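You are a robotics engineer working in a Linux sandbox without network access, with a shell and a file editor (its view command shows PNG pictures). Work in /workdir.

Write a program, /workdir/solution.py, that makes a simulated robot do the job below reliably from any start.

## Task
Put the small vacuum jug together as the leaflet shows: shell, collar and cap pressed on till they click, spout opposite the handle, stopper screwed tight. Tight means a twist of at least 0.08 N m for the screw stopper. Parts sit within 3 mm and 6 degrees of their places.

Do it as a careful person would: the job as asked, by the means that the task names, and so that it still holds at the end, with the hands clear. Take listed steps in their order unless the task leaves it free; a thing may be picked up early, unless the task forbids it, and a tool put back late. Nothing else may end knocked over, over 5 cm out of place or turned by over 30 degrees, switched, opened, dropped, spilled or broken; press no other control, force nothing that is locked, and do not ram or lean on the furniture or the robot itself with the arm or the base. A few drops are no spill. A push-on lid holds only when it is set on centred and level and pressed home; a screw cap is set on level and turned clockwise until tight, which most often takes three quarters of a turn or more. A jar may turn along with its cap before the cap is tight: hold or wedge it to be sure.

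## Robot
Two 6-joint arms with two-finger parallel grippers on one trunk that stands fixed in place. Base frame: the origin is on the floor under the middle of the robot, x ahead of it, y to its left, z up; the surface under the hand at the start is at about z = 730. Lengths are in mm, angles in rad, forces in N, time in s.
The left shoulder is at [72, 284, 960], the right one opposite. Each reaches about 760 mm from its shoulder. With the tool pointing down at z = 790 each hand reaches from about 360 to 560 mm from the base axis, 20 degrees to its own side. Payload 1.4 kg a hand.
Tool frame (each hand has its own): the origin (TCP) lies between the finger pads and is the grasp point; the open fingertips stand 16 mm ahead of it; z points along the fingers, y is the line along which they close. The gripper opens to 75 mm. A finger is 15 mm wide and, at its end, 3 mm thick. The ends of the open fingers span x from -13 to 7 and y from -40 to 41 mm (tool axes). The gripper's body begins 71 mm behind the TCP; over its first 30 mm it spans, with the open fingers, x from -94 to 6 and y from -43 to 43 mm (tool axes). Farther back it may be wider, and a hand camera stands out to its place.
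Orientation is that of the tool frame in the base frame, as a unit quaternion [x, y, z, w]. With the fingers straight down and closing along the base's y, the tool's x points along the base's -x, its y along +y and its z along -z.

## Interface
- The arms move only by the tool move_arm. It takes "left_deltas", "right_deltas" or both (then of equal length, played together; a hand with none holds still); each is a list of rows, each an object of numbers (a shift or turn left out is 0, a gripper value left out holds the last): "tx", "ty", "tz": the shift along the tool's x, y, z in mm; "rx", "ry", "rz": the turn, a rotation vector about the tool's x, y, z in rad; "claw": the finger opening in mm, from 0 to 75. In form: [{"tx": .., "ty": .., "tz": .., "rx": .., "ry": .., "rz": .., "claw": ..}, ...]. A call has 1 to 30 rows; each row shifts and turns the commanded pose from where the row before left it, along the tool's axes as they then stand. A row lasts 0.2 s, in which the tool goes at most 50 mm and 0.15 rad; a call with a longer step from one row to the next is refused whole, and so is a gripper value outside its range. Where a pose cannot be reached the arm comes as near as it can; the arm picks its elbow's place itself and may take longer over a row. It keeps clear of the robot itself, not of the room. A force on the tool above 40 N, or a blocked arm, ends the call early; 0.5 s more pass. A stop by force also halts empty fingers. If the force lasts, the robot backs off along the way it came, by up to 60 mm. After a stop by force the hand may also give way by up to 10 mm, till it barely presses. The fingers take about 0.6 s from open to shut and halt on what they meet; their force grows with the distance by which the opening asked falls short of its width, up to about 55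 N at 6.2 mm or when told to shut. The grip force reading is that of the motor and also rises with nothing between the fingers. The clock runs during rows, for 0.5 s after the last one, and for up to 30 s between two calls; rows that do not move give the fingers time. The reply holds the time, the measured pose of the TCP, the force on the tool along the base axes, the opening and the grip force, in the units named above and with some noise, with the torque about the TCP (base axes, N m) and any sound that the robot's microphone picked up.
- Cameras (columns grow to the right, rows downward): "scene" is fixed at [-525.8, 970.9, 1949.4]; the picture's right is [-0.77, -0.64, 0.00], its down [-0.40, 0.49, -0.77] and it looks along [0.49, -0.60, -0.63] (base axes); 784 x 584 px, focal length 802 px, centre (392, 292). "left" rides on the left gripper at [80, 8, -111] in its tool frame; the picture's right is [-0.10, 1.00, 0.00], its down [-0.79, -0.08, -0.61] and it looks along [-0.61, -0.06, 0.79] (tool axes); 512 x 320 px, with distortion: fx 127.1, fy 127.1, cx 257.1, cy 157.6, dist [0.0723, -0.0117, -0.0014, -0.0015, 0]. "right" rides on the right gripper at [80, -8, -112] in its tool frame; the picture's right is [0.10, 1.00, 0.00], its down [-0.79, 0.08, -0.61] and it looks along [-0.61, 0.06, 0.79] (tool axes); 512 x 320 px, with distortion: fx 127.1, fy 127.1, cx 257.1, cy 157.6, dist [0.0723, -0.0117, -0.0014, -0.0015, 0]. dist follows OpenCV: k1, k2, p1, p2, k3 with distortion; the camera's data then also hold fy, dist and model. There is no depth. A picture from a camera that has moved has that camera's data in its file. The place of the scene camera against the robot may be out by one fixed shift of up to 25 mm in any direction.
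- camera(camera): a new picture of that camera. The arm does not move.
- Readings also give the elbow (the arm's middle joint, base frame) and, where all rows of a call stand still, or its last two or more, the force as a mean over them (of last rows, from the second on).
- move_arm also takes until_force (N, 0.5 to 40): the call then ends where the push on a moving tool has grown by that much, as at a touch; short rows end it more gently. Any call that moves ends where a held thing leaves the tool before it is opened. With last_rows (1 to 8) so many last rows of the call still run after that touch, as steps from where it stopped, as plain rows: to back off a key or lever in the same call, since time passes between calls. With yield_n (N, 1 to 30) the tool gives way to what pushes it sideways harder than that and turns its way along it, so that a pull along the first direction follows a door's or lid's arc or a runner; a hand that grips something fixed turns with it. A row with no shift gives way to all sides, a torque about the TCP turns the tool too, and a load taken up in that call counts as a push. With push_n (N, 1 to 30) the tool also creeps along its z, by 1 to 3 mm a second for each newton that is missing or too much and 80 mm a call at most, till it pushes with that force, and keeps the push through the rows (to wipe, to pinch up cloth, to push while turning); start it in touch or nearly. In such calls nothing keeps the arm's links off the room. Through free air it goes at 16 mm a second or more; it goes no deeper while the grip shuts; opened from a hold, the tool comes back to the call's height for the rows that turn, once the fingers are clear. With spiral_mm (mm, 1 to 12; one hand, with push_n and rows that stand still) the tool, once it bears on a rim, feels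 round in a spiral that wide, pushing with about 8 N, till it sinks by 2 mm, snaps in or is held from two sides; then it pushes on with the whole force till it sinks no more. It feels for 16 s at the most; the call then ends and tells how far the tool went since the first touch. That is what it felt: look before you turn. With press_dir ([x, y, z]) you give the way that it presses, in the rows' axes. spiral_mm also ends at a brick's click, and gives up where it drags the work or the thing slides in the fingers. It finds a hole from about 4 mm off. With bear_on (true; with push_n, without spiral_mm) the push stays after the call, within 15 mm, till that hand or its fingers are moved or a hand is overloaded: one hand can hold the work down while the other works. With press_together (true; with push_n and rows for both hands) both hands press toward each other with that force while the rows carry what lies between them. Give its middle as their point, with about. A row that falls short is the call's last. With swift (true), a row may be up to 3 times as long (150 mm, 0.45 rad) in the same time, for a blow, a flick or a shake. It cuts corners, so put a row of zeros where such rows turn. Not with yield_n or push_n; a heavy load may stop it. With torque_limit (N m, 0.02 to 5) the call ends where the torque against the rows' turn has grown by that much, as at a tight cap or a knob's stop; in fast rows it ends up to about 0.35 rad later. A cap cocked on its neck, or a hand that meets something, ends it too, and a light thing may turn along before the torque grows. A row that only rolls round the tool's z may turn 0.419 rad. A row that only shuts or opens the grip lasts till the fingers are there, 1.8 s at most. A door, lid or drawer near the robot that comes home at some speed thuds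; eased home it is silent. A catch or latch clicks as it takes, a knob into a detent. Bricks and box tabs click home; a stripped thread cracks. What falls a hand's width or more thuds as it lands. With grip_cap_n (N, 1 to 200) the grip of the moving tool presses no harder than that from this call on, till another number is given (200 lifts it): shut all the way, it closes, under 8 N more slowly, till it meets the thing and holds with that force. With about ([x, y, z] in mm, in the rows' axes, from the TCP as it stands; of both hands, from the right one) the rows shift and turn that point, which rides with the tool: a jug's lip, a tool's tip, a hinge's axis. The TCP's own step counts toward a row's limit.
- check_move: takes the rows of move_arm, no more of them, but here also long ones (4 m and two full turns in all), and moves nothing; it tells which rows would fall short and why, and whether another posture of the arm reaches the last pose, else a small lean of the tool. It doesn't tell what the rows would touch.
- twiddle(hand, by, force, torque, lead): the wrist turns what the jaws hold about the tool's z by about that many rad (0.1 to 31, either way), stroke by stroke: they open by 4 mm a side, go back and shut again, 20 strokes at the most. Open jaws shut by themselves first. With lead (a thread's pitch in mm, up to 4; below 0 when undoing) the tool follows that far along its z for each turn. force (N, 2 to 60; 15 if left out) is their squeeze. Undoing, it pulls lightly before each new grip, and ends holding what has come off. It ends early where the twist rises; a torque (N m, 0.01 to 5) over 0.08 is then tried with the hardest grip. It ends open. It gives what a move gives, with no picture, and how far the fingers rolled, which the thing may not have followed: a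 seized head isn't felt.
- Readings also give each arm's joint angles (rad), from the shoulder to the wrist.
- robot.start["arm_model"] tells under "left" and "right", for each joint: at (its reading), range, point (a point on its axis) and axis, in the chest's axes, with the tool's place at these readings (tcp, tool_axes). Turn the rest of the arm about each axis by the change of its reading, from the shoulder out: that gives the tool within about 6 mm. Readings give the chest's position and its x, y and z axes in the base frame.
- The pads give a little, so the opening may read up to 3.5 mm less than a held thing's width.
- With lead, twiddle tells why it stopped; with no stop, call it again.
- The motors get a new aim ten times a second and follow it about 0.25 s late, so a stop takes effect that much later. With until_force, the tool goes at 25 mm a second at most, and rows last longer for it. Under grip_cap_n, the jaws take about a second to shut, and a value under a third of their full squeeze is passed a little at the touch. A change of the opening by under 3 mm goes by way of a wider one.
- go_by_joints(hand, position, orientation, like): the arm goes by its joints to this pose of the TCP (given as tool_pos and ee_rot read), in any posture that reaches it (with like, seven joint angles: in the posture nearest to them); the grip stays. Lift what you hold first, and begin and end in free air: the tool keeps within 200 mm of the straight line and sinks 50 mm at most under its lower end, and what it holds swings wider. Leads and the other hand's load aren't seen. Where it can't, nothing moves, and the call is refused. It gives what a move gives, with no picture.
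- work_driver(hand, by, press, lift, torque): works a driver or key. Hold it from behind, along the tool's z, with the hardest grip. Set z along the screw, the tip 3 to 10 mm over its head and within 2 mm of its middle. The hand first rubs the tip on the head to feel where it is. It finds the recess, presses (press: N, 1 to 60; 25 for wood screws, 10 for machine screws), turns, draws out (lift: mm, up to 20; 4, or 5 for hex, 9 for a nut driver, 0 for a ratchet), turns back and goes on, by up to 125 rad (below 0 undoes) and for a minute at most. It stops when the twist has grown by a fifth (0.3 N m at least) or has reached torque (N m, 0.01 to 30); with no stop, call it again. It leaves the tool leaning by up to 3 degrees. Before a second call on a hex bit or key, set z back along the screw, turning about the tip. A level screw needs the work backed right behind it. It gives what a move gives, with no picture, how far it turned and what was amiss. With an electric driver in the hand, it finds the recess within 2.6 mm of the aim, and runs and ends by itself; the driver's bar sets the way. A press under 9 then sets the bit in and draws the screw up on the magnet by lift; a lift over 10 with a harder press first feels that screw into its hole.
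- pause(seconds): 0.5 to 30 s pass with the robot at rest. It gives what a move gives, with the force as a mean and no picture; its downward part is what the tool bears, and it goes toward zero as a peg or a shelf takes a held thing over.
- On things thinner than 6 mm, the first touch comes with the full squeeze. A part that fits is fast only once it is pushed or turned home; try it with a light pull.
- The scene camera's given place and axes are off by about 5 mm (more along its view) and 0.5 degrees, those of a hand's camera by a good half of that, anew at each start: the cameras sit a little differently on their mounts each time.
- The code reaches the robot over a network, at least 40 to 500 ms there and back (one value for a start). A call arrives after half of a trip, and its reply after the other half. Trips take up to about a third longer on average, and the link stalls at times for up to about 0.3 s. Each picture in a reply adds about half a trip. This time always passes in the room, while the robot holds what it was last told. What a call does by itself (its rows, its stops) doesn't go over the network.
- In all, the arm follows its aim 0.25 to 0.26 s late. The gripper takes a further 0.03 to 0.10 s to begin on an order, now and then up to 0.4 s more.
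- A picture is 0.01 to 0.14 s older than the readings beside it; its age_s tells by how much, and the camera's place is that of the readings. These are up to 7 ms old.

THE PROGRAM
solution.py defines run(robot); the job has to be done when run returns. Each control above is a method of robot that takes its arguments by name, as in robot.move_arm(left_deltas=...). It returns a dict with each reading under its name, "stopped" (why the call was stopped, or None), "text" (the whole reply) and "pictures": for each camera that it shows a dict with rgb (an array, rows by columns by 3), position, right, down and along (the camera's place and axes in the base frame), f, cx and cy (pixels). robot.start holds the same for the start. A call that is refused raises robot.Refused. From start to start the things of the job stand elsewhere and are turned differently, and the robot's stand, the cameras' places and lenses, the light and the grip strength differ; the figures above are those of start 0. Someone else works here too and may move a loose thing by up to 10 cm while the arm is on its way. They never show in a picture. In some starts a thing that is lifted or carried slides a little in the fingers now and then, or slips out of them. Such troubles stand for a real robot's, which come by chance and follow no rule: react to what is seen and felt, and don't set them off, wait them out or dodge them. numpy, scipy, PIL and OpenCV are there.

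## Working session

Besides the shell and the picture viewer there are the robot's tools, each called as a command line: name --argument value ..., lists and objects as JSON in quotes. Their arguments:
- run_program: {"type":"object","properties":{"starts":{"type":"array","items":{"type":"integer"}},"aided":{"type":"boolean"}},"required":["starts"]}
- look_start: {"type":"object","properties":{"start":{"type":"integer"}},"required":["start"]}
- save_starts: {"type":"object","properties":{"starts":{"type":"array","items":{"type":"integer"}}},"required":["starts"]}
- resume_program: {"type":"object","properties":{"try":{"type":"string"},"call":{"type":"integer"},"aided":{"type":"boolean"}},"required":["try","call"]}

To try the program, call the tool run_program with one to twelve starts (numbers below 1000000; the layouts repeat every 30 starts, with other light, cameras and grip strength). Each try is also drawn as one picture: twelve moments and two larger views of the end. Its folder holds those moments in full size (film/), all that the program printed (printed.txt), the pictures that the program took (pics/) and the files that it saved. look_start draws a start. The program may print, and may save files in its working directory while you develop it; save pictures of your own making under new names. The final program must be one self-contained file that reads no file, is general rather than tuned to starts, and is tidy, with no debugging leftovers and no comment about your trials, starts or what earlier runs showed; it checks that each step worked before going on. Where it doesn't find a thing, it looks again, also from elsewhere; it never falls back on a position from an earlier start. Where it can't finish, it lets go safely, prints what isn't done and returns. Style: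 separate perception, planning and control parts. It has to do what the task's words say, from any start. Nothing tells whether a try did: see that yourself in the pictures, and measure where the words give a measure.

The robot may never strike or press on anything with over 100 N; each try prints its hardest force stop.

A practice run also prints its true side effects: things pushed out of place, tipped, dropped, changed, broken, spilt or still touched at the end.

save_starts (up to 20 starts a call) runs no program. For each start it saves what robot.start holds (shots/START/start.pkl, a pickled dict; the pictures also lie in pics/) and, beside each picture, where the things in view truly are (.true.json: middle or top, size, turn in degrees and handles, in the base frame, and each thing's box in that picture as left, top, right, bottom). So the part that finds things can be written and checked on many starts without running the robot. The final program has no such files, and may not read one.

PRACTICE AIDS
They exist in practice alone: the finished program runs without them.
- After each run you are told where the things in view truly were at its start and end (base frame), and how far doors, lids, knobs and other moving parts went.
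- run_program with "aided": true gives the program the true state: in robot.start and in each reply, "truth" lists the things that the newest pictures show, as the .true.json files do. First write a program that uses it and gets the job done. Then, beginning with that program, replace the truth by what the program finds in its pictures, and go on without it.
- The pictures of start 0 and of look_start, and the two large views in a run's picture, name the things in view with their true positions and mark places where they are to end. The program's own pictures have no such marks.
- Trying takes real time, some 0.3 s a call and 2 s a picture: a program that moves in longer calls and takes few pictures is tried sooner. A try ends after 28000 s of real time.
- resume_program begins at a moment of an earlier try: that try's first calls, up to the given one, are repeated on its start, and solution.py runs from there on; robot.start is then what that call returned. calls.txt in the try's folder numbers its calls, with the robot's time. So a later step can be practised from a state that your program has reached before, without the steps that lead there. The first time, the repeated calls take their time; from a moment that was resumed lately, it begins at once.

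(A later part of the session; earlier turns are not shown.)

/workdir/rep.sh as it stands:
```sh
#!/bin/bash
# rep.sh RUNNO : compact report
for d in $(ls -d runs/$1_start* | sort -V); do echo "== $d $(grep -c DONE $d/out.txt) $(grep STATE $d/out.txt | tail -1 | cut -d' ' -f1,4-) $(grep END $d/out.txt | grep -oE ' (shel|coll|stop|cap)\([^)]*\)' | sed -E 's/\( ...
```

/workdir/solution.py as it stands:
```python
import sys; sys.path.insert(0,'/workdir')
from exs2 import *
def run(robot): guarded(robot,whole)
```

```bash
cd /workdir; ./rep.sh 045 150 | grep -vE "#recov" | awk '!/trouble the (infuser is not|cap does not go)/ || !seen[$3$4]++' | head -70; grep -H "#slip" runs/045_start*/out.txt | sed 's/runs.045_start//; s/.out.txt//'
```

```text
== runs/045_start150 5 [418] t=1404 cpu=208 rss=436  
[225] trouble the infuser is not where it should be  infu(238,-196 z730-810 y-100 t0)
[418] TROUBLE gave up on the infuser  infu(238,-196 z730-810 y-100 t0)
[418] STATE trouble t=1404 cpu=208 rss=436
== runs/045_start151 7 [1446] t=4098 cpu=262 rss=434  turned 543
[99] trouble the shell is not where it should be  shel(418,282 z730-878 y-130 t0)
[443] bring/go/travel r [376.9 -91.5 963.8] F [-0.3 0.7 1.8] gap 22.4 STOP stopped in row 12 (right hand): the held thing left the tool; the commanded
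[444] trouble stopped in row 12 (right hand): the held thing left the tool; the commanded pose is now the measured one  cap(452,-188 z730-745 y86 t180
[561] trouble the cap does not go on the stopper  cap(322,46 z936-951 y138 t180)
[1446] TROUBLE gave up on the cap  cap(324,45 z936-952 y173 t179)
[1446] STATE trouble t=4098 cpu=262 rss=434
== runs/045_start152 8 [412] t=1505 cpu=105 rss=369  shel z742-890 y66 t0 coll z876-917 y47 t0 stop z909-936 y64 t0 cap z926-941 y84 t0 turned 549
== runs/045_start153 8 [440] t=1572 cpu=105 rss=375  shel z742-890 y101 t0 coll z876-917 y101 t0 stop z909-936 y-155 t0 cap z926-941 y-129 t0 turned 546
[249] trouble stopped in row 6 (left hand): the held thing left the tool; the commanded pose is now the measured one  stop(411,-211 z730-757 y1 t0)
== runs/045_start154 8 [439] t=1564 cpu=108 rss=366  shel z742-890 y-70 t0 coll z876-917 y-74 t0 stop z909-936 y173 t0 cap z926-941 y-64 t0 turned 546
== runs/045_start155 8 [596] t=1963 cpu=150 rss=372  shel z742-890 y103 t0 coll z876-917 y102 t0 stop z909-936 y-9 t0 cap z926-941 y-46 t0 turned 545
[100] trouble the shell is not where it should be  shel(528,327 z730-878 y116 t0)
[245] step/press/sway l  off[-0.6 -1.1 -2.4] lean[0.8 -1.6] F [-0.5 0.0 9.5] gap 58.4  HEARD ['snap', 'pop']
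[568] step/press/sway l  off[-1.0 -1.1 -1.8] lean[0.3 0.1] F [0.8 -0.5 12.8] gap 58.4  HEARD ['snap', 'pop']
[596] trouble it is not clear which way the collar is turned  cap(397,202 z926-941 y-49 t0)
== runs/045_start157 8 [442] t=1548 cpu=109 rss=351  shel z742-890 y-93 t0 coll z876-917 y-93 t0 stop z909-936 y-132 t0 cap z926-941 y-128 t0 turned 545
== runs/045_start158 8 [527] t=2000 cpu=113 rss=373  shel z742-890 y-37 t0 coll z876-917 y-50 t0 stop z909-936 y-57 t0 cap z926-941 y94 t0 turned 569
[122] trouble a pose is out of the left arm's reach  shel(517,42 z900-1057 y-33 t3)
== runs/045_start159 8 [467] t=1535 cpu=106 rss=351  shel z742-890 y-110 t0 coll z876-917 y-109 t0 stop z909-936 y118 t0 cap z926-941 y127 t0 turned 555
[452] trouble stopped in row 7 (right hand): the held thing left the tool; the commanded pose is now the measured one  cap(405,-382 z730-745 y114 t0)
== runs/045_start160 8 [486] t=1807 cpu=119 rss=373  shel z742-890 y68 t0 coll z876-917 y84 t0 stop z909-936 y74 t0 cap z926-941 y126 t0 turned 543
[221] thread/tap/sway l  off[-2.0 1.1 30.3] lean[-0.4 0.7] F [0.1 0.4 -1.2] gap 58.1  HEARD ['pop']
== runs/045_start161 8 [503] t=1775 cpu=113 rss=351  shel z742-890 y58 t0 coll z876-917 y62 t0 stop z909-936 y2 t0 cap z926-941 y115 t0 turned 570
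== runs/045_start162 8 [452] t=1551 cpu=102 rss=351  shel z742-890 y-156 t0 coll z876-917 y-157 t0 stop z909-936 y64 t0 cap z926-941 y-82 t0 turned 545
151:[410] #slip F 3 read 3.5 8 12 12 8 10 17 12 20 21 17
151:[425] #slip F 5 read 7.4 7 3 14 16 21 26 20 17 14 23
152:[392] #slip F 3 read 6.6 6 27 12 17 15 10 6 6 3 14
152:[407] #slip F 5 read 3.6 8 14 12 14 12 8 5 7 8 7
153:[419] #slip F 3 read 5.5 9 10 12 16 22 12 20 20 20 24
153:[435] #slip F 5 read 5.2 2 1 0 6 9 18 20 20 22 27
154:[419] #slip F 3 read 2.9 0 6 8 10 12 15 11 22 13 10
154:[434] #slip F 5 read 7.0 12 17 17 12 11 9 9 14 19 21
155:[493] #slip F 3 read 4.8 12 16 10 11 6 7 1 9 17 25
155:[509] #slip F 5 read 8.7 13 27 25 13 15 6 5 3 7 22
157:[422] #slip F 3 read 5.2 7 11 6 9 8 3 -3 0 16 20
157:[437] #slip F 5 read 6.7 11 13 11 13 8 7 5 0 6 10
158:[522] #slip F 3 read 6.1 18 30
159:[416] #slip F 3 read 3.8 13 11 12 14 9 6 3 0 8 19
159:[432] #slip F 5 read 8.2 11 2 12 5 7 11 7 1 0 5
160:[465] #slip F 3 read 3.1 0 13 7 7 19 19 17 16 21 18
160:[481] #slip F 5 read 6.1 10 9 6 8 0 1 9 9 15 18
161:[482] #slip F 3 read 6.0 13 4 20 15 15 14 17 16 12 7
161:[498] #slip F 5 read 6.4 16 22 17 26 21 20 19 17 19 23
162:[432] #slip F 3 read 7.0 13 9 9 0 7 13 18 14 15 24
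162:[447] #slip F 5 read 7.0 15 23 20 17 13 7 4 14 13 18
```

```bash
cd /workdir; for s in 152 158 160 154 161; do echo == $s; sed -n '/MOVE collar/,/DONE collar/p' runs/045_start$s/out.txt | grep -E "look.*(left|right)|MOVE|HEARD" | sed -E 's/look (\w)\w* .*coll ([0-9.]+)\/[0-9.]+.*(\{.*\}).*yaw/\1 \2 \3 yaw/; s/look (\w)\w* .*coll ([0-9.]+)\/[0-9.]+.*yaw/\1 \2 yaw/; s/off.*HEARD//' | cut -c1-80 | tr '\n' ';'; echo; grep '#stroke' runs/045_start$s/out.txt | grep -oE "(shel|coll)\([^)]*\)" | grep -oE "y-?[0-9]+" | tr '\n' ' '; echo; done
```

```text
== 152
[162] MOVE collar left pitch 27 az -39 [355.3 -147.7 729.7] -> [322.0 13.1 876.0;[166]   l 0.67 yaw 125 err 0.6;[169]   l 0.59 yaw 125 err 0.6;[174]   l 0.64 {coll -25 33.1 0.9 74} yaw 125 err -0.8;[178]   r 0.65 {coll -26 31.9 1.9 75} yaw 77 err 0.5;[179]   l 0.59 {coll -26 31.7 1.7 75} yaw 77 err 9.6;[182]   r 0.63 {coll -27 31.9 1.5 75} yaw 66 err 9.6;[183]   l 0.54 {coll -27 31.9 1.6 75} yaw 66 err 18.6;[189] sink/glide/sway l   ['snap'];[190]   r 0.61 {coll -27 31.7 1.8 75} yaw 56 err 19.3;[191]   l 0.63 {coll -27 31.8 1.7 74} yaw 56 err 20.8;[195]   l 0.74 yaw 56 err 21.0;[196]   r 0.76 yaw 56 err 20.8;
y75 y56 y74 y56 y73 y55 y67 y49 
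== 158
[231] MOVE collar left pitch 34 az -42 [357.6 -74.5 729.7] -> [539.7 31.7 876.0];[236]   l 0.60 yaw -42 err -0.2;[239]   l 0.74 yaw -42 err -0.1;[244]   l 0.66 {coll -34 31.1 0.1 -90} yaw -42 err -1.4;[247]   r 0.65 {coll -34 30.9 -0.2 -90} yaw -28 err 4.3;[248]   l 0.60 {coll -34 31.3 0.2 -90} yaw -28 err 4.2;[251]   r 0.61 {coll -34 32.2 0.0 -90} yaw -34 err 4.4;[252]   l 0.60 {coll -34 31.5 -0.2 -90} yaw -34 err 4.2;[263]   r 0.71 {coll -33 31.1 -0.6 -90} yaw -33 err 3.4;[264]   l 0.61 {coll -33 32.0 0.1 -90} yaw -33 err 16.4;[266]   r 0.34 {coll -35 33.6 -1.3 -90} yaw -46 err 15.6;[267]   l 0.53 {coll -34 32.2 -1.5 -90} yaw -46 err 14.3;[269]   r 0.45 {coll -35 32.3 -1.5 -90} yaw -44 err 12.7;[270]   l 0.57 {coll -34 32.3 -0.7 -90} yaw -44 err 10.8;[272] step/press/sway l   ['snap'];[276]   l 0.62 yaw -41 err 9.5;[277]   r 0.60 yaw -41 err 7.2;
y-29 y-41 y-29 y-41 y-29 y-42 y-30 y-42 y-30 y-42 y-36 y-48 y-36 y-48 
== 160
[184] MOVE collar right pitch 34 az 51 [562.7 -62.9 729.6] -> [372.2 -50.7 730.0;[187]   r 0.82 yaw -101 err 2.3;[190]   r 0.75 yaw -101 err 2.3;[194]   r 0.76 {coll -34 31.6 -0.6 118} yaw -101 err 0.8;[196]   r 0.64 {coll -33 30.9 0.5 118} yaw -61 err 0.1;[204]   r 0.77 yaw -61 err 1.1;[204] MOVE collar left pitch 27 az -89 [375.6 -48.5 730.0] -> [487.4 128.4 875.9;[208]   l 0.67 yaw -61 err 1.1;[211]   l 0.72 yaw -61 err 1.0;[215]   l 0.58 {coll -26 33.2 -0.3 -61} yaw -61 err 0.5;[219]   r 0.52 {coll -27 33.2 1.2 -61} yaw 74 err 0.1;[220]   l 0.64 {coll -27 32.9 0.3 -61} yaw 74 err 0.9;[221] thread/tap/sway l   ['pop'];[222]   r 0.53 {coll -26 33.5 0.6 -61} yaw 74 err 1.3;[223]   l 0.60 {coll -24 33.3 1.4 -61} yaw 74 err 1.2;[226] thread/tap/sway l   ['snap'];[229]   r 0.56 {coll -25 33.9 1.4 -61} yaw 74 err 1.9;[230]   l 0.53 {coll -24 33.3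 1.8 -61} yaw 74 err 0.8;[234]   l 0.67 yaw 73 err 0.6;[235]   r 0.64 yaw 73 err 0.9;
y75 y91 y74 y91 y74 y91 y70 y86 
== 154
[175] MOVE collar left pitch 34 az -43 [636.2 166.6 729.9] -> [375.6 65.0 876.0];[178]   l 0.71 yaw -75 err 1.1;[181]   l 0.73 yaw -75 err 1.1;[186]   l 0.72 {coll -34 31.9 0.3 -121} yaw -75 err 7.9;[192]   r 0.65 {coll -34 31.5 -0.6 -123} yaw -70 err 11.4;[193]   l 0.65 {coll -34 32.9 0.7 -124} yaw -70 err 1.3;[196]   r 0.69 {coll -34 33.1 0.9 -123} yaw -61 err 2.2;[197]   l 0.70 {coll -34 33.0 0.9 -123} yaw -61 err 4.5;[204]   r 0.75 {coll -34 34.1 0.7 -124} yaw -65 err 4.3;[205]   l 0.60 {coll -33 33.8 0.8 -124} yaw -65 err 3.3;[207]   r 0.69 {coll -33 33.9 1.0 -124} yaw -63 err 2.7;[208]   l 0.61 {coll -33 33.8 1.3 -124} yaw -63 err 2.3;[209] step/press/sway l   ['snap'];[213]   l 0.76 yaw -63 err -0.6;[214]   r 0.73 yaw -63 err 0.2;
y-60 y-63 y-60 y-64 y-60 y-64 y-61 y-65 
== 161
[206] MOVE collar right pitch 27 az 73 [339.4 -151.8 729.6] -> [384.5 73.4 875.9;[210]   r 0.78 yaw 90 err -1.3;[213]   r 0.74 yaw 90 err -1.3;[217]   r 0.67 {coll -26 31.6 -0.5 -74} yaw 90 err -3.0;[222]   l 0.69 {coll -27 32.5 -1.7 -73} yaw 64 err -6.3;[223]   r 0.48 {coll -27 32.1 -1.6 -73} yaw 64 err -6.5;[226]   l 0.59 {coll -27 31.4 -1.4 -73} yaw 67 err -6.0;[227]   r 0.55 {coll -27 31.7 -1.0 -73} yaw 67 err -3.9;[243] sink/glide/sway r   ['snap'];[244]   l 0.69 {coll -27 31.7 -1.4 -74} yaw 64 err -3.4;[245]   r 0.54 {coll -27 31.8 -1.1 -74} yaw 64 err -1.8;[249]   r 0.73 yaw 64 err 0.0;[250]   l 0.72 yaw 64 err -0.9;
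y59 y63 y59 y63 y59 y63 y50 y54 y50 y54 
```

```bash
cd /workdir && ls && wc -l src/*.py && cat stub.py && cat build.py && ls runs | tail -30
```

```text
__pycache__
an1.py
an10.py
an2.py
an3.py
an4.py
an5.py
an6.py
an7.py
an8.py
an9.py
body.npy
build.py
collar.pk
cols.pk
devlib.py
dj.py
ds.py
dv.py
e1.py
ed.py
ex.py
exb.py
exf.py
exs.py
exs2.py
feats0.pk
feats1.pk
geo.py
harness.py
jobs.txt
mkset.py
pics
plot.py
pri.py
rep.sh
replay.py
rival0.pk
rival1.pk
rp
rp.log
runs
set.pk
shots
solution.py
src
src_040
src_044
src_045
start0
stub.py
sv.py
t1.py
t10.py
t11.py
t12.py
t13.py
t14.py
t15.py
t16.py
t17.py
t18.py
t19.py
t2.py
t20.py
t21.py
t22.py
t23.py
t24.py
t25.py
t26.py
t27.py
t28.py
t29.py
t3.py
t30.py
t31.py
t32.py
t33.py
t34.py
t35.py
t4.py
t40.py
t41.py
t42.py
t43.py
t44.py
t45.py
t46.py
t47.py
t48.py
t5.py
t6.py
t7.py
t8.py
t9.py
v
   398 src/a_model.py
   277 src/b_world.py
   236 src/c_fit.py
   220 src/d_find.py
   414 src/e_plan.py
   232 src/f_control.py
   590 src/g_job.py
  2367 total
import sys; sys.path.insert(0,'/workdir')
from dj import *
def run(robot): guarded(robot,whole)
import sys,glob
def source(): return ''.join(open(f).read() for f in sorted(glob.glob('/workdir/src/[a-z]_*.py')))
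def load():
    import os; SRC=os.environ.get('SRC','src')
    import types
    m=types.ModuleType('S'); sys.modules['S']=m
    for f in sorted(glob.glob(f'/workdir/{SRC}/[a-z]_*.py')): exec(compile(open(f).read(),f,'exec'),m.__dict__)
    return m
if __name__=='__main__':
    open('/workdir/solution.py','w').write(source())
041_start0
041_start1
042_start22
042_start29
042_start6
043_start22
043_start29
043_start6
044_start126
044_start133
044_start134
044_start136
044_start138
044_start141
044_start142
044_start143
044_start146
044_start149
045_start150
045_start151
045_start152
045_start153
045_start154
045_start155
045_start157
045_start158
045_start159
045_start160
045_start161
045_start162
```

```bash
cd /workdir && cat src/a_model.py src/b_*.py
```

```text
"""Assembles the small vacuum jug with two soft, uncalibrated arms.

Model:      shapes of the parts and of the robot, and the arms' kinematics.
Perception: finds the parts and fits their outlines in the pictures; one filter holds
            the parts' poses together with the errors of the arms and cameras.
Planning:   chooses grips, the place of the jug, viewpoints and free paths.
Control:    moves the arms against their friction, and grips, sets on and presses.
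Job:        the leaflet's steps, each checked before the next one begins.

Lengths are in mm, angles in rad. "World" is the base frame with the table top at TABLE.
"""
import contextlib
import copy
import functools
import itertools
from typing import NamedTuple

import cv2
import numpy as np
from scipy.spatial import ConvexHull
from scipy.spatial.distance import cdist
from scipy.spatial.transform import Rotation

# ======================================================================================
# Model
# ======================================================================================

TABLE = 730.0
HANDS = ("left", "right")
OTHER = {"left": "right", "right": "left"}
UP = np.array([0.0, 0.0, 1.0])
DEG = np.pi / 180
OPEN, SHUT = 75.0, 1.0
DICE = np.random.default_rng(0)


def unit(v):
    return v / np.maximum(np.linalg.norm(v, axis=-1, keepdims=True), 1e-9)


def wrap(angle):
    return (angle + np.pi) % (2 * np.pi) - np.pi


def skew(v):
    return np.array([[0, -v[2], v[1]], [v[2], 0, -v[0]], [-v[1], v[0], 0.0]])


def rot(vector):
    angle = np.linalg.norm(vector)
    k = skew(np.asarray(vector) / max(angle, 1e-12))
    return np.eye(3) + np.sin(angle) * k + (1 - np.cos(angle)) * k @ k


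def rotvec(matrix):
    return Rotation.from_matrix(matrix).as_rotvec()


def nearest_rotation(matrix):
    u, _, v = np.linalg.svd(np.array(matrix, float))
    return u @ v


def heading(v):
    return np.arctan2(v[1], v[0])


class Pose:
    """A rigid placement: position p and rotation matrix R."""

    def __init__(self, p=(0, 0, 0), R=np.eye(3)):
        self.p, self.R = np.array(p, float), np.array(R, float)

    def __matmul__(self, other):
        return Pose(self.apply(other.p), self.R @ other.R)

    def inv(self):
        return Pose(-self.R.T @ self.p, self.R.T)

    def apply(self, points):
        return np.asarray(points) @ self.R.T + self.p

    def local(self, points):
        return (np.asarray(points) - self.p) @ self.R

    def shifted(self, shift):
        return Pose(self.p + shift, self.R)

    @property
    def yaw(self):
        return heading(self.R[:, 0])

    @property
    def tilt(self):
        return np.arccos(np.clip(self.R[2, 2], -1, 1))


def standing(xy, yaw=0.0, height=0.0):
    """An upright pose on the table, or `height` above it."""
    return Pose([xy[0], xy[1], TABLE + height], rot(UP * yaw))


def crosses(profile, points, eye):
    """Whether the lines from the points to the eye meet the surface swept by a profile."""
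    a, d = profile, np.roll(profile, -1, 0) - profile
    nr, nz = np.where(np.abs(d[:, 1]) < 1e-3, 1e-3, d[:, 1]), -d[:, 0]
    ray = unit(eye - points)
    u = nr * a[:, 0] + nz * (a[:, 1] - points[:, 2:])
    v = -nz * ray[:, 2:]
    qa = nr ** 2 * (ray[:, :2] ** 2).sum(1)[:, None] - v * v
    qb = nr ** 2 * (ray[:, :2] * points[:, :2]).sum(1)[:, None] - u * v
    qc = nr ** 2 * (points[:, :2] ** 2).sum(1)[:, None] - u * u
    disc = qb * qb - qa * qc
    hit = np.zeros(len(points), bool)
    for sign in (-1, 1):
        t = (-qb + sign * np.sqrt(np.maximum(disc, 0))) / np.where(qa == 0, 1e-12, qa)
        r, z = (u + t * v) / nr, points[:, 2:] + t * ray[:, 2:]
        s = ((r - a[:, 0]) * d[:, 0] + (z - a[:, 1]) * d[:, 1]) / (d * d).sum(1)
        hit |= ((disc > 0) & (t > 0) & (r > 0) & (s >= 0) & (s <= 1)).any(1)
    return hit


RIM, FLANK, LUG, CREASE = 0, 50, 100, 150


class Shape:
    """A solid of revolution about z, standing on z = 0, perhaps with a lug (handle or spout) toward +x.

    The profile runs anticlockwise through corners (radius, height, edge, crease); the last two
    say how well that rim shows where it is the part's edge, and where it lies within the part.
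    A lug is a bent tube through points (x, z, radius); a spout also has the corners of its beak.
    """

    def __init__(self, colour, profile, tube=(), beak=()):
        corners = np.array(profile, float)
        self.colour, self.profile, self.weights = colour, corners[:, :2], corners[:, 2:]
        self.radius, self.height = self.profile.max(0)
        self.steps = np.roll(self.profile, -1, 0) - self.profile
        self.normals = unit(np.stack([self.steps[:, 1], -self.steps[:, 0]], 1))
        self.tube = np.array(tube, float).reshape(-1, 3)
        self.beak = np.array([(x, side * y, z) for x, y, z in beak for side in (-1, 1)], float)
        outer = self.profile[:np.argmax(self.profile[:, 1]) + 1]
        outer = outer[outer[:, 0] > 0]
        self.outer = np.vstack([[0, 0], outer, [0, self.height]])
        self.cover = np.vstack([[0, -1], outer + [1.5, 0], [0, self.height + 1]])
        self.cover[1, 1] -= 1
        self.cover[-2, 1] += 1
        self.bound = np.hypot(max([self.radius] + list(self.tube[:, 0] + self.tube[:, 2])), self.height / 2)
        self.lug_balls = np.zeros((0, 4))
        for a, b in zip(self.tube, self.tube[1:]):
            x, z, r = np.linspace(a, b, 2 + int(np.linalg.norm(b - a) / 5)).T
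            self.lug_balls = np.vstack([self.lug_balls, np.stack([x, 0 * x, z, r], 1)])

    def body_outline(self, eye, spacing):
        """Visible outline as seen from `eye`: points, tangents, outward directions, weights, ids."""
        rho, toward = np.hypot(eye[0], eye[1]), heading(eye)
        found = []
        for k, (r, z) in enumerate(self.profile):
            (nr, nz), step = self.normals[k], self.steps[k]
            if self.weights[k].any():
                a = toward + np.linspace(0, 2 * np.pi, max(12, int(2 * np.pi * r / spacing)), endpoint=False)
                radial = np.stack([np.cos(a), np.sin(a), 0 * a], 1)
                out = unit(self.normals[k - 1] + self.normals[k])
                faces = [n[0] * (rho * np.cos(a - toward) - r) + n[1] * (eye[2] - z) > 0
                         for n in (self.normals[k - 1], self.normals[k])]
                edge_on = faces[0] != faces[1]
                found.append((r * radial + z * UP, np.cross(UP, radial), out[0] * radial + out[1] * UP,
                              np.where(edge_on, *self.weights[k]), np.where(edge_on, RIM, CREASE) + k))
            cosine = (nr * r + nz * (z - eye[2])) / (nr * rho) if nr > 0.2 and rho > 1 else 2
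            count = int(np.linalg.norm(step) / spacing)
            if abs(cosine) < 1 and count > 2:
                along = self.profile[k] + step * ((np.arange(count) + 0.5) / count)[:, None]
                for a in toward + np.array([-1, 1]) * np.arccos(cosine):
                    plane = np.array([[np.cos(a), np.sin(a), 0], UP])
                    found.append((along @ plane, np.tile(unit(step) @ plane, (count, 1)),
                                  np.tile(self.normals[k] @ plane, (count, 1)),
                                  np.full(count, 0.9), np.full(count, FLANK + k)))
        points, _, outward, weights, _ = columns = [np.concatenate(f) for f in zip(*found)]
        seen = ((weights > 0) & ~crosses(self.profile, points + 0.3 * outward, eye)
                & ~behind_balls(self.lug_balls + [0, 0, 0, 2], points + 25 * unit(points - eye), eye))
        return [column[seen] for column in columns]

    def lug_outline(self, eye, spacing):
        """The same for the handle or the spout, where it stands out from the body."""
        edges = []
        if len(self.beak):
            middle = self.beak.mean(0)
            across = np.linalg.svd((middle - eye)[None])[2][1:]
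            ring = self.beak[ConvexHull(unit(self.beak - eye) @ across.T).vertices]
            for a, b in zip(ring, np.roll(ring, -1, 0)):
                out = unit(np.cross(b - a, a - eye))
                edges.append((a, b, out * np.sign(out @ (a - middle))))
        else:
            spine = self.tube[:, [0, 0, 1]] * [1, 0, 1]
            for a, b, r in zip(spine, spine[1:], self.tube[:, 2]):
                out = unit(np.cross(b - a, a - eye))
                edges += [(a + side * r * out, b + side * r * out, side * out) for side in (-1, 1)]
        found = []
        for a, b, out in edges:
            count = 1 + int(np.linalg.norm(np.cross(b - a, unit(a - eye))) / spacing)
            found.append((a + (b - a) * ((np.arange(count) + 0.5) / count)[:, None], np.tile(unit(b - a), (count, 1)),
                          np.tile(out, (count, 1)), np.full(count, 0.7), np.full(count, LUG)))
        columns = [np.concatenate(f) for f in zip(*found)]
        behind = 200 if self.colour == "black" else 0
        seen = ~crosses(self.cover, columns[0] + behind * unit(columns[0] - eye), eye)
        return [column[seen] for column in columns]

    def skin(self, eye):
        """Points over the visible surface, with their normals and weights by how well the eye sees them."""
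        found = []
        for corner, step, normal in zip(self.profile, self.steps, self.normals):
            rings = 1 + int(np.linalg.norm(step) / (0.25 * self.bound))
            for r, z in corner + step * ((np.arange(rings) + 0.5) / rings)[:, None]:
                a = heading(eye) + np.linspace(0, 2 * np.pi, 4 + 2 * int(r / 4), endpoint=False)
                radial = np.stack([np.cos(a), np.sin(a), 0 * a], 1)
                found.append((r * radial + z * UP, normal[0] * radial + normal[1] * UP,
                              np.full(len(a), np.linalg.norm(step) / rings / len(a))))
        points, normals, weights = (np.concatenate(f) for f in zip(*found))
        weights = weights * (normals * unit(eye - points)).sum(1)
        seen = weights > 0
        seen[seen] = ~crosses(self.profile, (points + 0.3 * normals)[seen], eye)
        return points[seen], normals[seen], weights[seen]

    def hides(self, points, eye):
        return crosses(self.cover, points, eye) | behind_balls(self.lug_balls + [0, 0, 0, 2], points, eye)

    def distance(self, points):
        """Distance of points from the filled shape, negative inside."""
        rz = np.stack([np.hypot(points[:, 0], points[:, 1]), points[:, 2]], 1)
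        a, d = self.outer[:-1], np.diff(self.outer, axis=0)
        s = np.clip(((rz[:, None] - a) * d).sum(2) / (d * d).sum(1), 0, 1)
        gap = np.linalg.norm(rz[:, None] - a - s[..., None] * d, axis=2).min(1)
        inside = rz[:, 0] < np.interp(rz[:, 1], self.outer[1:-1, 1], self.outer[1:-1, 0], 0, 0)
        gap = np.where(inside, -gap, gap)
        if len(self.lug_balls):
            reach = np.linalg.norm(points[:, None] - self.lug_balls[:, :3], axis=2) - self.lug_balls[:, 3]
            gap = np.minimum(gap, reach.min(1))
        return gap

    def balls(self):
        """Small balls (x, y, z, radius) over the shape's outside."""
        a = np.linspace(0, 2 * np.pi, 10, endpoint=False)
        rings = [np.stack([(r - 3) * np.cos(a), (r - 3) * np.sin(a), 0 * a + np.clip(z, 3, self.height - 3),
                           0 * a + 3], 1) for r, z in self.outer[1:-1]]
        return np.vstack(rings + [self.lug_balls[::2]])


def behind_balls(balls, points, eye):
    """Whether any ball (x, y, z, radius) lies between a point and the eye."""
    if not len(balls) or not len(points):
        return np.zeros(len(points), bool)
    ray, centres = points - eye, balls[:, :3] - eye
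    length = np.linalg.norm(ray, axis=1)[:, None]
    along = ray @ centres.T / length
    miss = (centres ** 2).sum(1) - along ** 2
    return ((miss < balls[:, 3] ** 2) & (along > 0) & (along < length)).any(1)


SHAPES = {
    "foot": Shape("black", [
        (0, 0, 0, 0), (54, 0, 1, 1), (54, 12, 1, 0.5), (49, 12, 0, 0), (49, 19, 0, 0), (47.6, 22.8, 0.7, 0),
        (46, 23, 0.4, 0.7), (46, 12, 0, 0), (31, 12, 0, 0), (31, 19, 0.2, 0), (28, 19, 0.1, 0.2),
        (28, 12, 0, 0), (0, 12, 0, 0)]),
    "buffer": Shape("red", [
        (20.6, 0, 0.5, 0), (27, 0.3, 1, 0.8), (27, 15.6, 1, 0.4), (20.6, 16, 0.6, 0.8)]),
    "liner": Shape("metal", [
        (0, 0, 0, 0), (19, 0, 0.5, 0), (19, 10, 0, 0), (32, 13, 0, 0), (40, 22, 0.8, 0), (40, 90.4, 0.8, 0),
        (21.2, 118.3, 0.3, 0.2), (21, 150, 0.9, 0.4), (17.3, 150, 0.7, 0.8), (17.3, 100, 0, 0), (0, 100, 0, 0)]),
    "shell": Shape("metal", [
        (50.5, 0, 0, 0), (53.5, 0, 1, 0.7), (47.8, 96.4, 0.9, 0), (28, 131, 0, 0), (29.6, 131.5, 0.6, 0.3),
        (29.6, 133.5, 0.8, 0.4), (25.8, 134, 0, 0), (25.8, 148, 0.9, 0.5), (22.5, 148, 0.9, 0.6),
        (22.5, 130, 0.2, 0), (45, 96, 0, 0)],
        [(53, 96, 6), (80, 94, 6), (91, 84, 6), (91, 45, 6), (82, 34, 6), (56, 32, 6)]),
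    "seal": Shape("white", [
        (22, 0, 0.4, 0), (25.4, 0, 0.7, 0.8), (25.5, 10, 1, 1), (17, 10, 1, 1), (17.2, 6, 0.7, 0), (22, 6, 0, 0)]),
    "collar": Shape("black", [
        (27, 0, 0, 0), (29.5, 0, 1, 0.6), (29.6, 41, 1, 0.6), (22.5, 41, 0.4, 0.6), (22.5, 29, 0, 0),
        (17.3, 29, 0.5, 0.5), (17.3, 20, 0, 0), (27, 20, 0, 0)],
        [(29, 32, 8), (43, 38, 3)], [(27.5, 10.5, 41), (46, 3, 40.3), (29, 5, 19)]),
    "infuser": Shape("metal", [
        (0, 0, 0, 0), (15.7, 0, 0.8, 0.3), (15.8, 54, 0, 0), (20.4, 54, 0.7, 0.4), (20.5, 56, 0.7, 0.6),
        (16, 56, 0, 0), (16, 80, 0.7, 0.2), (13.3, 80, 0.9, 0.8), (13.3, 2, 0, 0), (0, 2, 0, 0)]),
    "stopper": Shape("black", [
        (0, 0, 0, 0), (21, 0, 0.7, 0.2), (21, 8, 0, 0), (27, 8, 0.9, 0.9), (27, 25.5, 0.8, 0),
        (25.8, 27, 1, 0.4), (0, 27, 0, 0)]),
    "cap": Shape("metal", [
        (0, 0, 0, 0), (30, 0, 0.8, 0.6), (30, 10.8, 1, 0.8), (20, 15, 0.7, 0.4), (0, 15, 0, 0)]),
}

RAILS = np.array([[(30.5, 4.4, 41), (43.5, 4.0, 39.8)], [(29.5, 9.8, 41), (44.5, 4.6, 39.7)]])  # edges on one side of the spout


class Part(NamedTuple):
    """How a part is held and where it belongs."""

    width: float        # between the fingers
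    tip: float          # height of the fingertips above its bottom
    weight: float       # N
    on: str = None      # the part that bears it
    seat: float = 0     # height of its bottom above that part's bottom
    gates: tuple = ()   # narrow places on the way down: (its own height, other part, that part's height)
    clicks: bool = False
    aside: float = 0    # how far from its axis it is held


PARTS = {
    "foot": Part(3, 14.5, 0.6, aside=47.5),
    "buffer": Part(54, 7.5, 0.15, "foot", 12, ((0, "foot", 19),)),
    "liner": Part(42, 126, 1.5, "buffer", 4, ((0, "buffer", 16),)),
    "shell": Part(52, 138.5, 2.0, "foot", 12, ((130, "liner", 150), (0, "foot", 23)), True),
    "seal": Part(51, 2.5, 0.1, "liner", 144, ((0, "liner", 150),)),
    "collar": Part(59, 22, 0.3, "shell", 134, ((0, "seal", 10), (0, "shell", 148)), True),
    "infuser": Part(32, 69, 0.2, "collar", -25, ((0, "collar", 29),)),
    "stopper": Part(54, 13, 0.3, "collar", 33, ((0, "infuser", 80),)),
< truncated lines 315-358 >
...]), -np.arcsin(np.clip(m[1, 2], -1, 1)), np.arctan2(m[1, 0], m[1, 1])
        target = complex(w[2], np.hypot(w[0], w[1])) - self.links[0] - self.links[3] * np.exp(1j * pitch)
        a, b, d = abs(self.links[1]), abs(self.links[2]), abs(target)
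        if not abs(a - b) < d < a + b:
            return None
        upper = np.angle(target) - np.arccos((a * a + d * d - b * b) / (2 * a * d))
        shoulder = upper - np.angle(self.links[1])
        fore = np.angle((target - a * np.exp(1j * upper)) / self.links[2])
        return self.square + self.signs * np.array([swing, shoulder, fore - shoulder, wrap(pitch - fore), lean, spin])

    def slack(self, q):
        """How far the nearest joint is from its end."""
        return min((q - self.limits[:, 0]).min(), (self.limits[:, 1] - q).min())


def row_of_balls(a, b, count):
    return np.linspace(np.array(a, float), np.array(b, float), count)


def gripper_balls(gap):
    """Balls (x, y, z, radius) in the tool frame that fill the gripper; the fingers come first."""
    finger = np.vstack([row_of_balls((4, 2, 13, 3), (2, 5, -20, 5), 7), row_of_balls((-6, 2, 13, 3), (-28, 5, -15, 5), 7),
                        row_of_balls((-4, 8, -15, 8), (-8, 17, -58, 15), 4), row_of_balls((-36, 7, -28, 7), (-88, 8, -62, 8), 6),
                        row_of_balls((-24, 12, -35, 12), (-45, 16, -58, 14), 3)]) + [0, gap / 2, 0, 0]
    body = [(x, y, -84, 20) for x in (-12, -44, -76) for y in (-30, 0, 30)]
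    return np.vstack([finger, finger * [1, -1, 1, 1], body, row_of_balls((-44, 0, -115, 34), (-44, 0, -175, 36), 3),
                      row_of_balls((0, 0, -125, 12), (55, 0, -122, 12), 4), [(86, 0, -118, 24)]])


def link_balls(points):
    """Balls along the upper arm, the forearm and the wrist, from the points on the joints' axes."""
    ends = [np.append(points[i], r) for i, r in ((1, 50), (2, 50), (3, 42), (4, 42))]
    return np.vstack([row_of_balls(a, b, n) for a, b, n in zip(ends, ends[1:], (5, 6, 2))])


FINGER_BALLS, LINK_BALLS = 54, 13


def placed(pose, balls):
    return np.column_stack([pose.apply(balls[:, :3]), balls[:, 3]])


# ======================================================================================
# Perception
# ======================================================================================

class Picture:
    """One camera picture with its lens, and the pose that the robot gave for it."""

    def __init__(self, camera, data):
        self.camera, self.rgb = camera, np.asarray(data["rgb"])
        self.given = Pose(data["position"], nearest_rotation(np.array([data["right"], data["down"], data["along"]]).T))
        self.focal = np.array([data["f"], data.get("fy", data["f"])], float)
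        self.centre = np.array([data["cx"], data["cy"]], float)
        self.dist = np.array(data.get("dist", np.zeros(5)), float)
        self.size = np.array(self.rgb.shape[1::-1])
        self.smooth = cv2.GaussianBlur(self.rgb.astype(np.float32), (0, 0), 0.6)
        self.light = cv2.GaussianBlur((self.rgb.astype(np.float32) / 255) ** 2.2, (0, 0), 0.6)
        self.edges = edge_maps(self)
        self.joints, self.gaps = {}, {}

    def project(self, local):
        """Pixels of points given in the camera's frame."""
        depth = np.maximum(local[..., 2], 1e-3)
        x, y = local[..., 0] / depth, local[..., 1] / depth
        k1, k2, p1, p2, k3 = self.dist
        r2 = np.minimum(x * x + y * y, 5.0)
        gain = 1 + r2 * (k1 + r2 * (k2 + r2 * k3))
        return np.stack([x * gain + 2 * p1 * x * y + p2 * (r2 + 2 * x * x),
                         y * gain + p1 * (r2 + 2 * y * y) + 2 * p2 * x * y], -1) * self.focal + self.centre

    def shows(self, local, border=4):
        pixels = self.project(local)
        return (((pixels >= border) & (pixels < self.size - 1 - border)).all(-1)
                & (local[..., 2] > 0.47 * np.linalg.norm(local, axis=-1)))

    def light_at(self, pixels):
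        return cv2.remap(self.light, pixels.astype(np.float32), None, cv2.INTER_CUBIC,
                         borderMode=cv2.BORDER_REPLICATE)


class Joints:
    """An arm's joint readings, with the side of its play on which each gear lies."""

    def __init__(self, q, before=None):
        self.q = q
        self.play = np.zeros(6) if before is None else np.clip(before.play + (q - before.q) / (0.25 * DEG), -1, 1)


LUG_TURNS = np.arange(120) * 3 * DEG


class World:
    """Kalman filter over the errors of the arms and cameras and the poses of the parts.

    A part's pose is held relative to its parent: the table (None), a hand or another part.
    Every frame is returned with the 6 x n matrix that maps the state's errors to its twist.
    """

    ARM_ERRORS = {  # name: (means, standard deviations)
        "zero": (0, np.array([1, 2, 2.5, 4, 3, 3]) * DEG),
        "sag": (np.array([0, 0.04, 0.03, 0.5, 0.55, 0]) * DEG, np.array([0, 0.05, 0.15, 0.3, 0.25, 0]) * DEG),
        "play": (np.array([-0.11, -0.04, -0.02, -0.04, -0.09, -0.06]) * DEG, np.full(6, 0.04 * DEG)),
        "stray": (0, np.array([0.05, 0.05, 0.07, 0.1, 0.1, 0.1]) * DEG),
        "stand": (0, np.array([18, 18, 12, 1.5 * DEG, 1.5 * DEG, 0.1 * DEG])),
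        "mount": (0, np.array([3, 2, 3, 0.3 * DEG, 0.3 * DEG, 0.3 * DEG])),
    }
    SCENE_ERROR = np.array([14, 14, 14, 0.5 * DEG, 0.5 * DEG, 0.5 * DEG])

    def __init__(self, start):
        names = [(h, k) for h in HANDS for k in self.ARM_ERRORS] + ["scene"] + list(SHAPES)
        self.slot = {name: slice(6 * i, 6 * i + 6) for i, name in enumerate(names)}
        self.x, spread = np.zeros(6 * len(names)), np.zeros(6 * len(names))
        for hand, (kind, (mean, deviation)) in itertools.product(HANDS, self.ARM_ERRORS.items()):
            self.x[self.slot[hand, kind]], spread[self.slot[hand, kind]] = mean, deviation
        spread[self.slot["scene"]] = self.SCENE_ERROR
        self.P, self.first_doubt = np.diag(spread ** 2), np.diag(spread ** 2)
        self.kin = {h: Kinematics(start["arm_model"][h], np.array(start["chest position"])) for h in HANDS}
        self.lens = {h: Picture(h, start["pictures"][h]) for h in HANDS}
        self.mount = {h: self.kin[h].tool.inv() @ self.lens[h].given for h in HANDS}
        self.joints = {h: Joints(self.kin[h].at) for h in HANDS}
        self.gaps = {h: start[h + "_finger_gap"] for h in HANDS}
        self.parent, self.base, self.votes = {}, {}, {}
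        self.known = np.zeros((0, 2))            # places where parts have stood, so where the table surely is
        self.failed = {h: [] for h in HANDS}     # postures of the grips that did not get the present step done

    # ---- arms

    def note_tool(self, hand, read):
        """Takes in a reading of the tool's pose; the stray errors change as the joints turn."""
        q, before = self.kin[hand].inverse(read), self.joints[hand]
        if q is None:
            return
        self.joints[hand] = Joints(q, before)
        s = self.slot[hand, "stray"]
        kept = np.exp(-np.abs(q - before.q) / (15 * DEG) - 0.01)
        self.x[s] *= kept
        self.P[s] *= kept[:, None]
        self.P[:, s] *= kept
        self.P[s, s] += np.diag((1 - kept ** 2) * self.ARM_ERRORS["stray"][1] ** 2)

    def weight_torques(self, hand, q):
        """Rough torques (N m) of the arm's own weight on its joints."""
        tool, points, axes = self.kin[hand].chain(q)
        centres = np.array([points[0], (points[1] + points[2]) / 2, (points[2] + points[3]) / 2,
                            points[4], points[5], tool.apply([-44, 0, -100])])
        weights = np.array([0, 15, 10, 4.5, 4, 7])
        moments = np.cumsum((centres * weights[:, None])[::-1], 0)[::-1] - points * np.cumsum(weights[::-1])[::-1, None]
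        return (moments[:, 0] * axes[:, 1] - moments[:, 1] * axes[:, 0]) / 1000

    def joint_errors(self, hand, joints):
        factors = {"zero": np.ones(6), "sag": self.weight_torques(hand, joints.q), "play": joints.play, "stray": np.ones(6)}
        return sum(self.x[self.slot[hand, k]] * f for k, f in factors.items()), factors

    def stand(self, hand):
        error, base = self.x[self.slot[hand, "stand"]], self.kin[hand].base
        return Pose(base + error[:3], rot(error[3:])) @ Pose(-base)

    def true_chain(self, hand, joints):
        tool, points, axes = self.kin[hand].chain(joints.q + self.joint_errors(hand, joints)[0])
        stand = self.stand(hand)
        return stand @ tool, stand.apply(points), axes @ stand.R.T

    def tool(self, hand, joints=None):
        return self.true_chain(hand, joints or self.joints[hand])[0]

    def reading_for(self, hand, tool):
        """The joint readings at which the tool truly has this pose, or None."""
        q = self.kin[hand].inverse(self.stand(hand).inv() @ tool)
        if q is None:
            return None
        joints = Joints(q - self.x[self.slot[hand, "zero"]])
        joints.play = self.joints[hand].play
        return q - self.joint_errors(hand, joints)[0]

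    def arm_balls(self, hand, joints=None, gap=None, seen_from_hand=False):
        tool, points, _ = self.true_chain(hand, joints or self.joints[hand])
        gripper = placed(tool, gripper_balls(self.gaps[hand] if gap is None else gap))
        return np.vstack([gripper[:-5] if seen_from_hand else gripper, link_balls(points)])

    # ---- frames

    def frame(self, name, joints):
        """World pose and twist matrix of the table (None), a hand or a part."""
        G = np.zeros((6, len(self.x)))
        if name is None:
            return Pose(), G
        if name in HANDS:
            tool, points, axes = self.true_chain(name, joints[name])
            twists = np.vstack([np.cross(axes, tool.p - points).T, axes.T])
            for kind, factor in self.joint_errors(name, joints[name])[1].items():
                G[:, self.slot[name, kind]] = twists * factor
            G[:, self.slot[name, "stand"]] = carry_twist(tool.p - points[0])
            return tool, G
        return self.child(*self.frame(self.parent[name], joints), self.base[name], self.slot[name])

    def child(self, parent, G, base, slot):
        error = self.x[slot]
        pose = parent @ Pose(base.p + error[:3], rot(error[3:]) @ base.R)
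        G = carry_twist(pose.p - parent.p) @ G
        G[:, slot] += np.kron(np.eye(2), parent.R)
        return pose, G

    def camera_frame(self, picture):
        if picture.camera == "scene":
            return self.child(*self.frame(None, None), picture.given, self.slot["scene"])
        hand = picture.camera
        return self.child(*self.frame(hand, picture.joints), self.mount[hand], self.slot[hand, "mount"])

    def stamp(self, picture):
        """Notes in a new picture how the arms stand."""
        if picture.camera in HANDS:
            self.note_tool(picture.camera, picture.given @ self.mount[picture.camera].inv())
        picture.joints, picture.gaps = dict(self.joints), dict(self.gaps)
        return picture

    # ---- parts

    def pose(self, name):
        return self.frame(name, self.joints)[0]

    def relative(self, name, other):
        return self.pose(other).inv() @ self.pose(name)

    def root(self, name):
        """The hand that carries the part, or None if it rests on the table or on what does."""
        while name in self.parent:
            name = self.parent[name]
        return name

    def jug(self):
        """The foot and the parts that have been set on it."""
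        return [name for name in self.parent if name == "foot" or self.parent[name] in PARTS]

    def put(self, name, parent, pose, spread):
        """Starts a part's estimate anew, at a world pose; the spread is in the parent's axes."""
        base = self.pose(parent).inv() @ pose
        s = self.slot[name]
        self.parent[name], self.base[name] = parent, base
        self.x[s], self.P[s], self.P[:, s] = 0, 0, 0
        self.P[s, s] = np.diag(np.square(spread))

    def put_on_table(self, name, pose, spread, lug_known=True):
        self.put(name, None, pose, [spread, spread, 0.2, 0.1 * DEG, 0.1 * DEG, 3 * DEG])
        if not lug_known:
            self.doubt_lug(name)

    def loose(self):
        """The parts that rest on the table and bear nothing."""
        return [name for name, parent in self.parent.items() if parent is None and name not in self.parent.values()]

    def missing(self):
        return [name for name in PARTS if name not in self.parent]

    def lug_found(self, name):
        return len(SHAPES[name].tube) > 0 and name not in self.votes

    def turn(self, name, angle):
        self.base[name] = self.base[name] @ Pose(R=rot(UP * angle))

    def doubt_lug(self, name):
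        if len(SHAPES[name].tube):
            self.votes[name] = np.zeros(len(LUG_TURNS))

    def vote(self, name, votes):
        """Turns a part to where the pictures have shown its lug; once that is clear, the filter follows it."""
        total = self.votes[name] + votes
        best = total.argmax()
        self.turn(name, LUG_TURNS[best])
        total = self.votes[name] = np.roll(total, -best)
        if total[0] > max(total[np.abs(wrap(LUG_TURNS)) > 20 * DEG].max(), 0) + 8:
            del self.votes[name]

    def loosen(self, name, spread, about=None):
        """Allows for a shift of the part, and for a turn about a point in its parent's frame."""
        s = self.slot[name]
        C = np.eye(6) if about is None else carry_twist(self.base[name].p - about)
        self.P[s, s] += C @ np.diag(np.square(spread)) @ C.T

    def loosen_turn(self, name, spread):
        """Allows for a turn of the part about its own axis."""
        twist = np.r_[0, 0, 0, spread * self.base[name].R[:, 2]]
        self.P[self.slot[name], self.slot[name]] += np.outer(twist, twist)

    def forget(self, name):
        self.parent.pop(name, None)
        self.votes.pop(name, None)

    def doubt(self):
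        """Gives up the loose parts, and much of what was learnt about the arms and cameras."""
        for name in self.loose():
            self.forget(name)
        self.P += 0.15 * self.first_doubt
        if "foot" in self.parent:
            self.loosen("foot", [12, 12, 0, 0, 0, 3 * DEG])

    def memory(self):
        return copy.deepcopy((self.x, self.P, self.parent, self.base, self.votes))

    def recall(self, memory):
        self.x, self.P, self.parent, self.base, self.votes = copy.deepcopy(memory)

    def update(self, evidence, rounds=4):
        """Iterated filter step. evidence(round) gives, at the present state, information and pull."""
        prior, eye = self.x.copy(), np.eye(len(self.x))
        for turn in range(rounds):
            information, pull = evidence(turn)
            gain = np.linalg.solve(eye + self.P @ information, self.P)
            self.x = prior + gain @ (pull + information @ (self.x - prior))
        self.P = (gain + gain.T) / 2


def carry_twist(shift):
    """Moves the reference point of a twist (shift, turn) by `shift`."""
    matrix = np.eye(6)
    matrix[:3, 3:] = -skew(shift)
    return matrix
```

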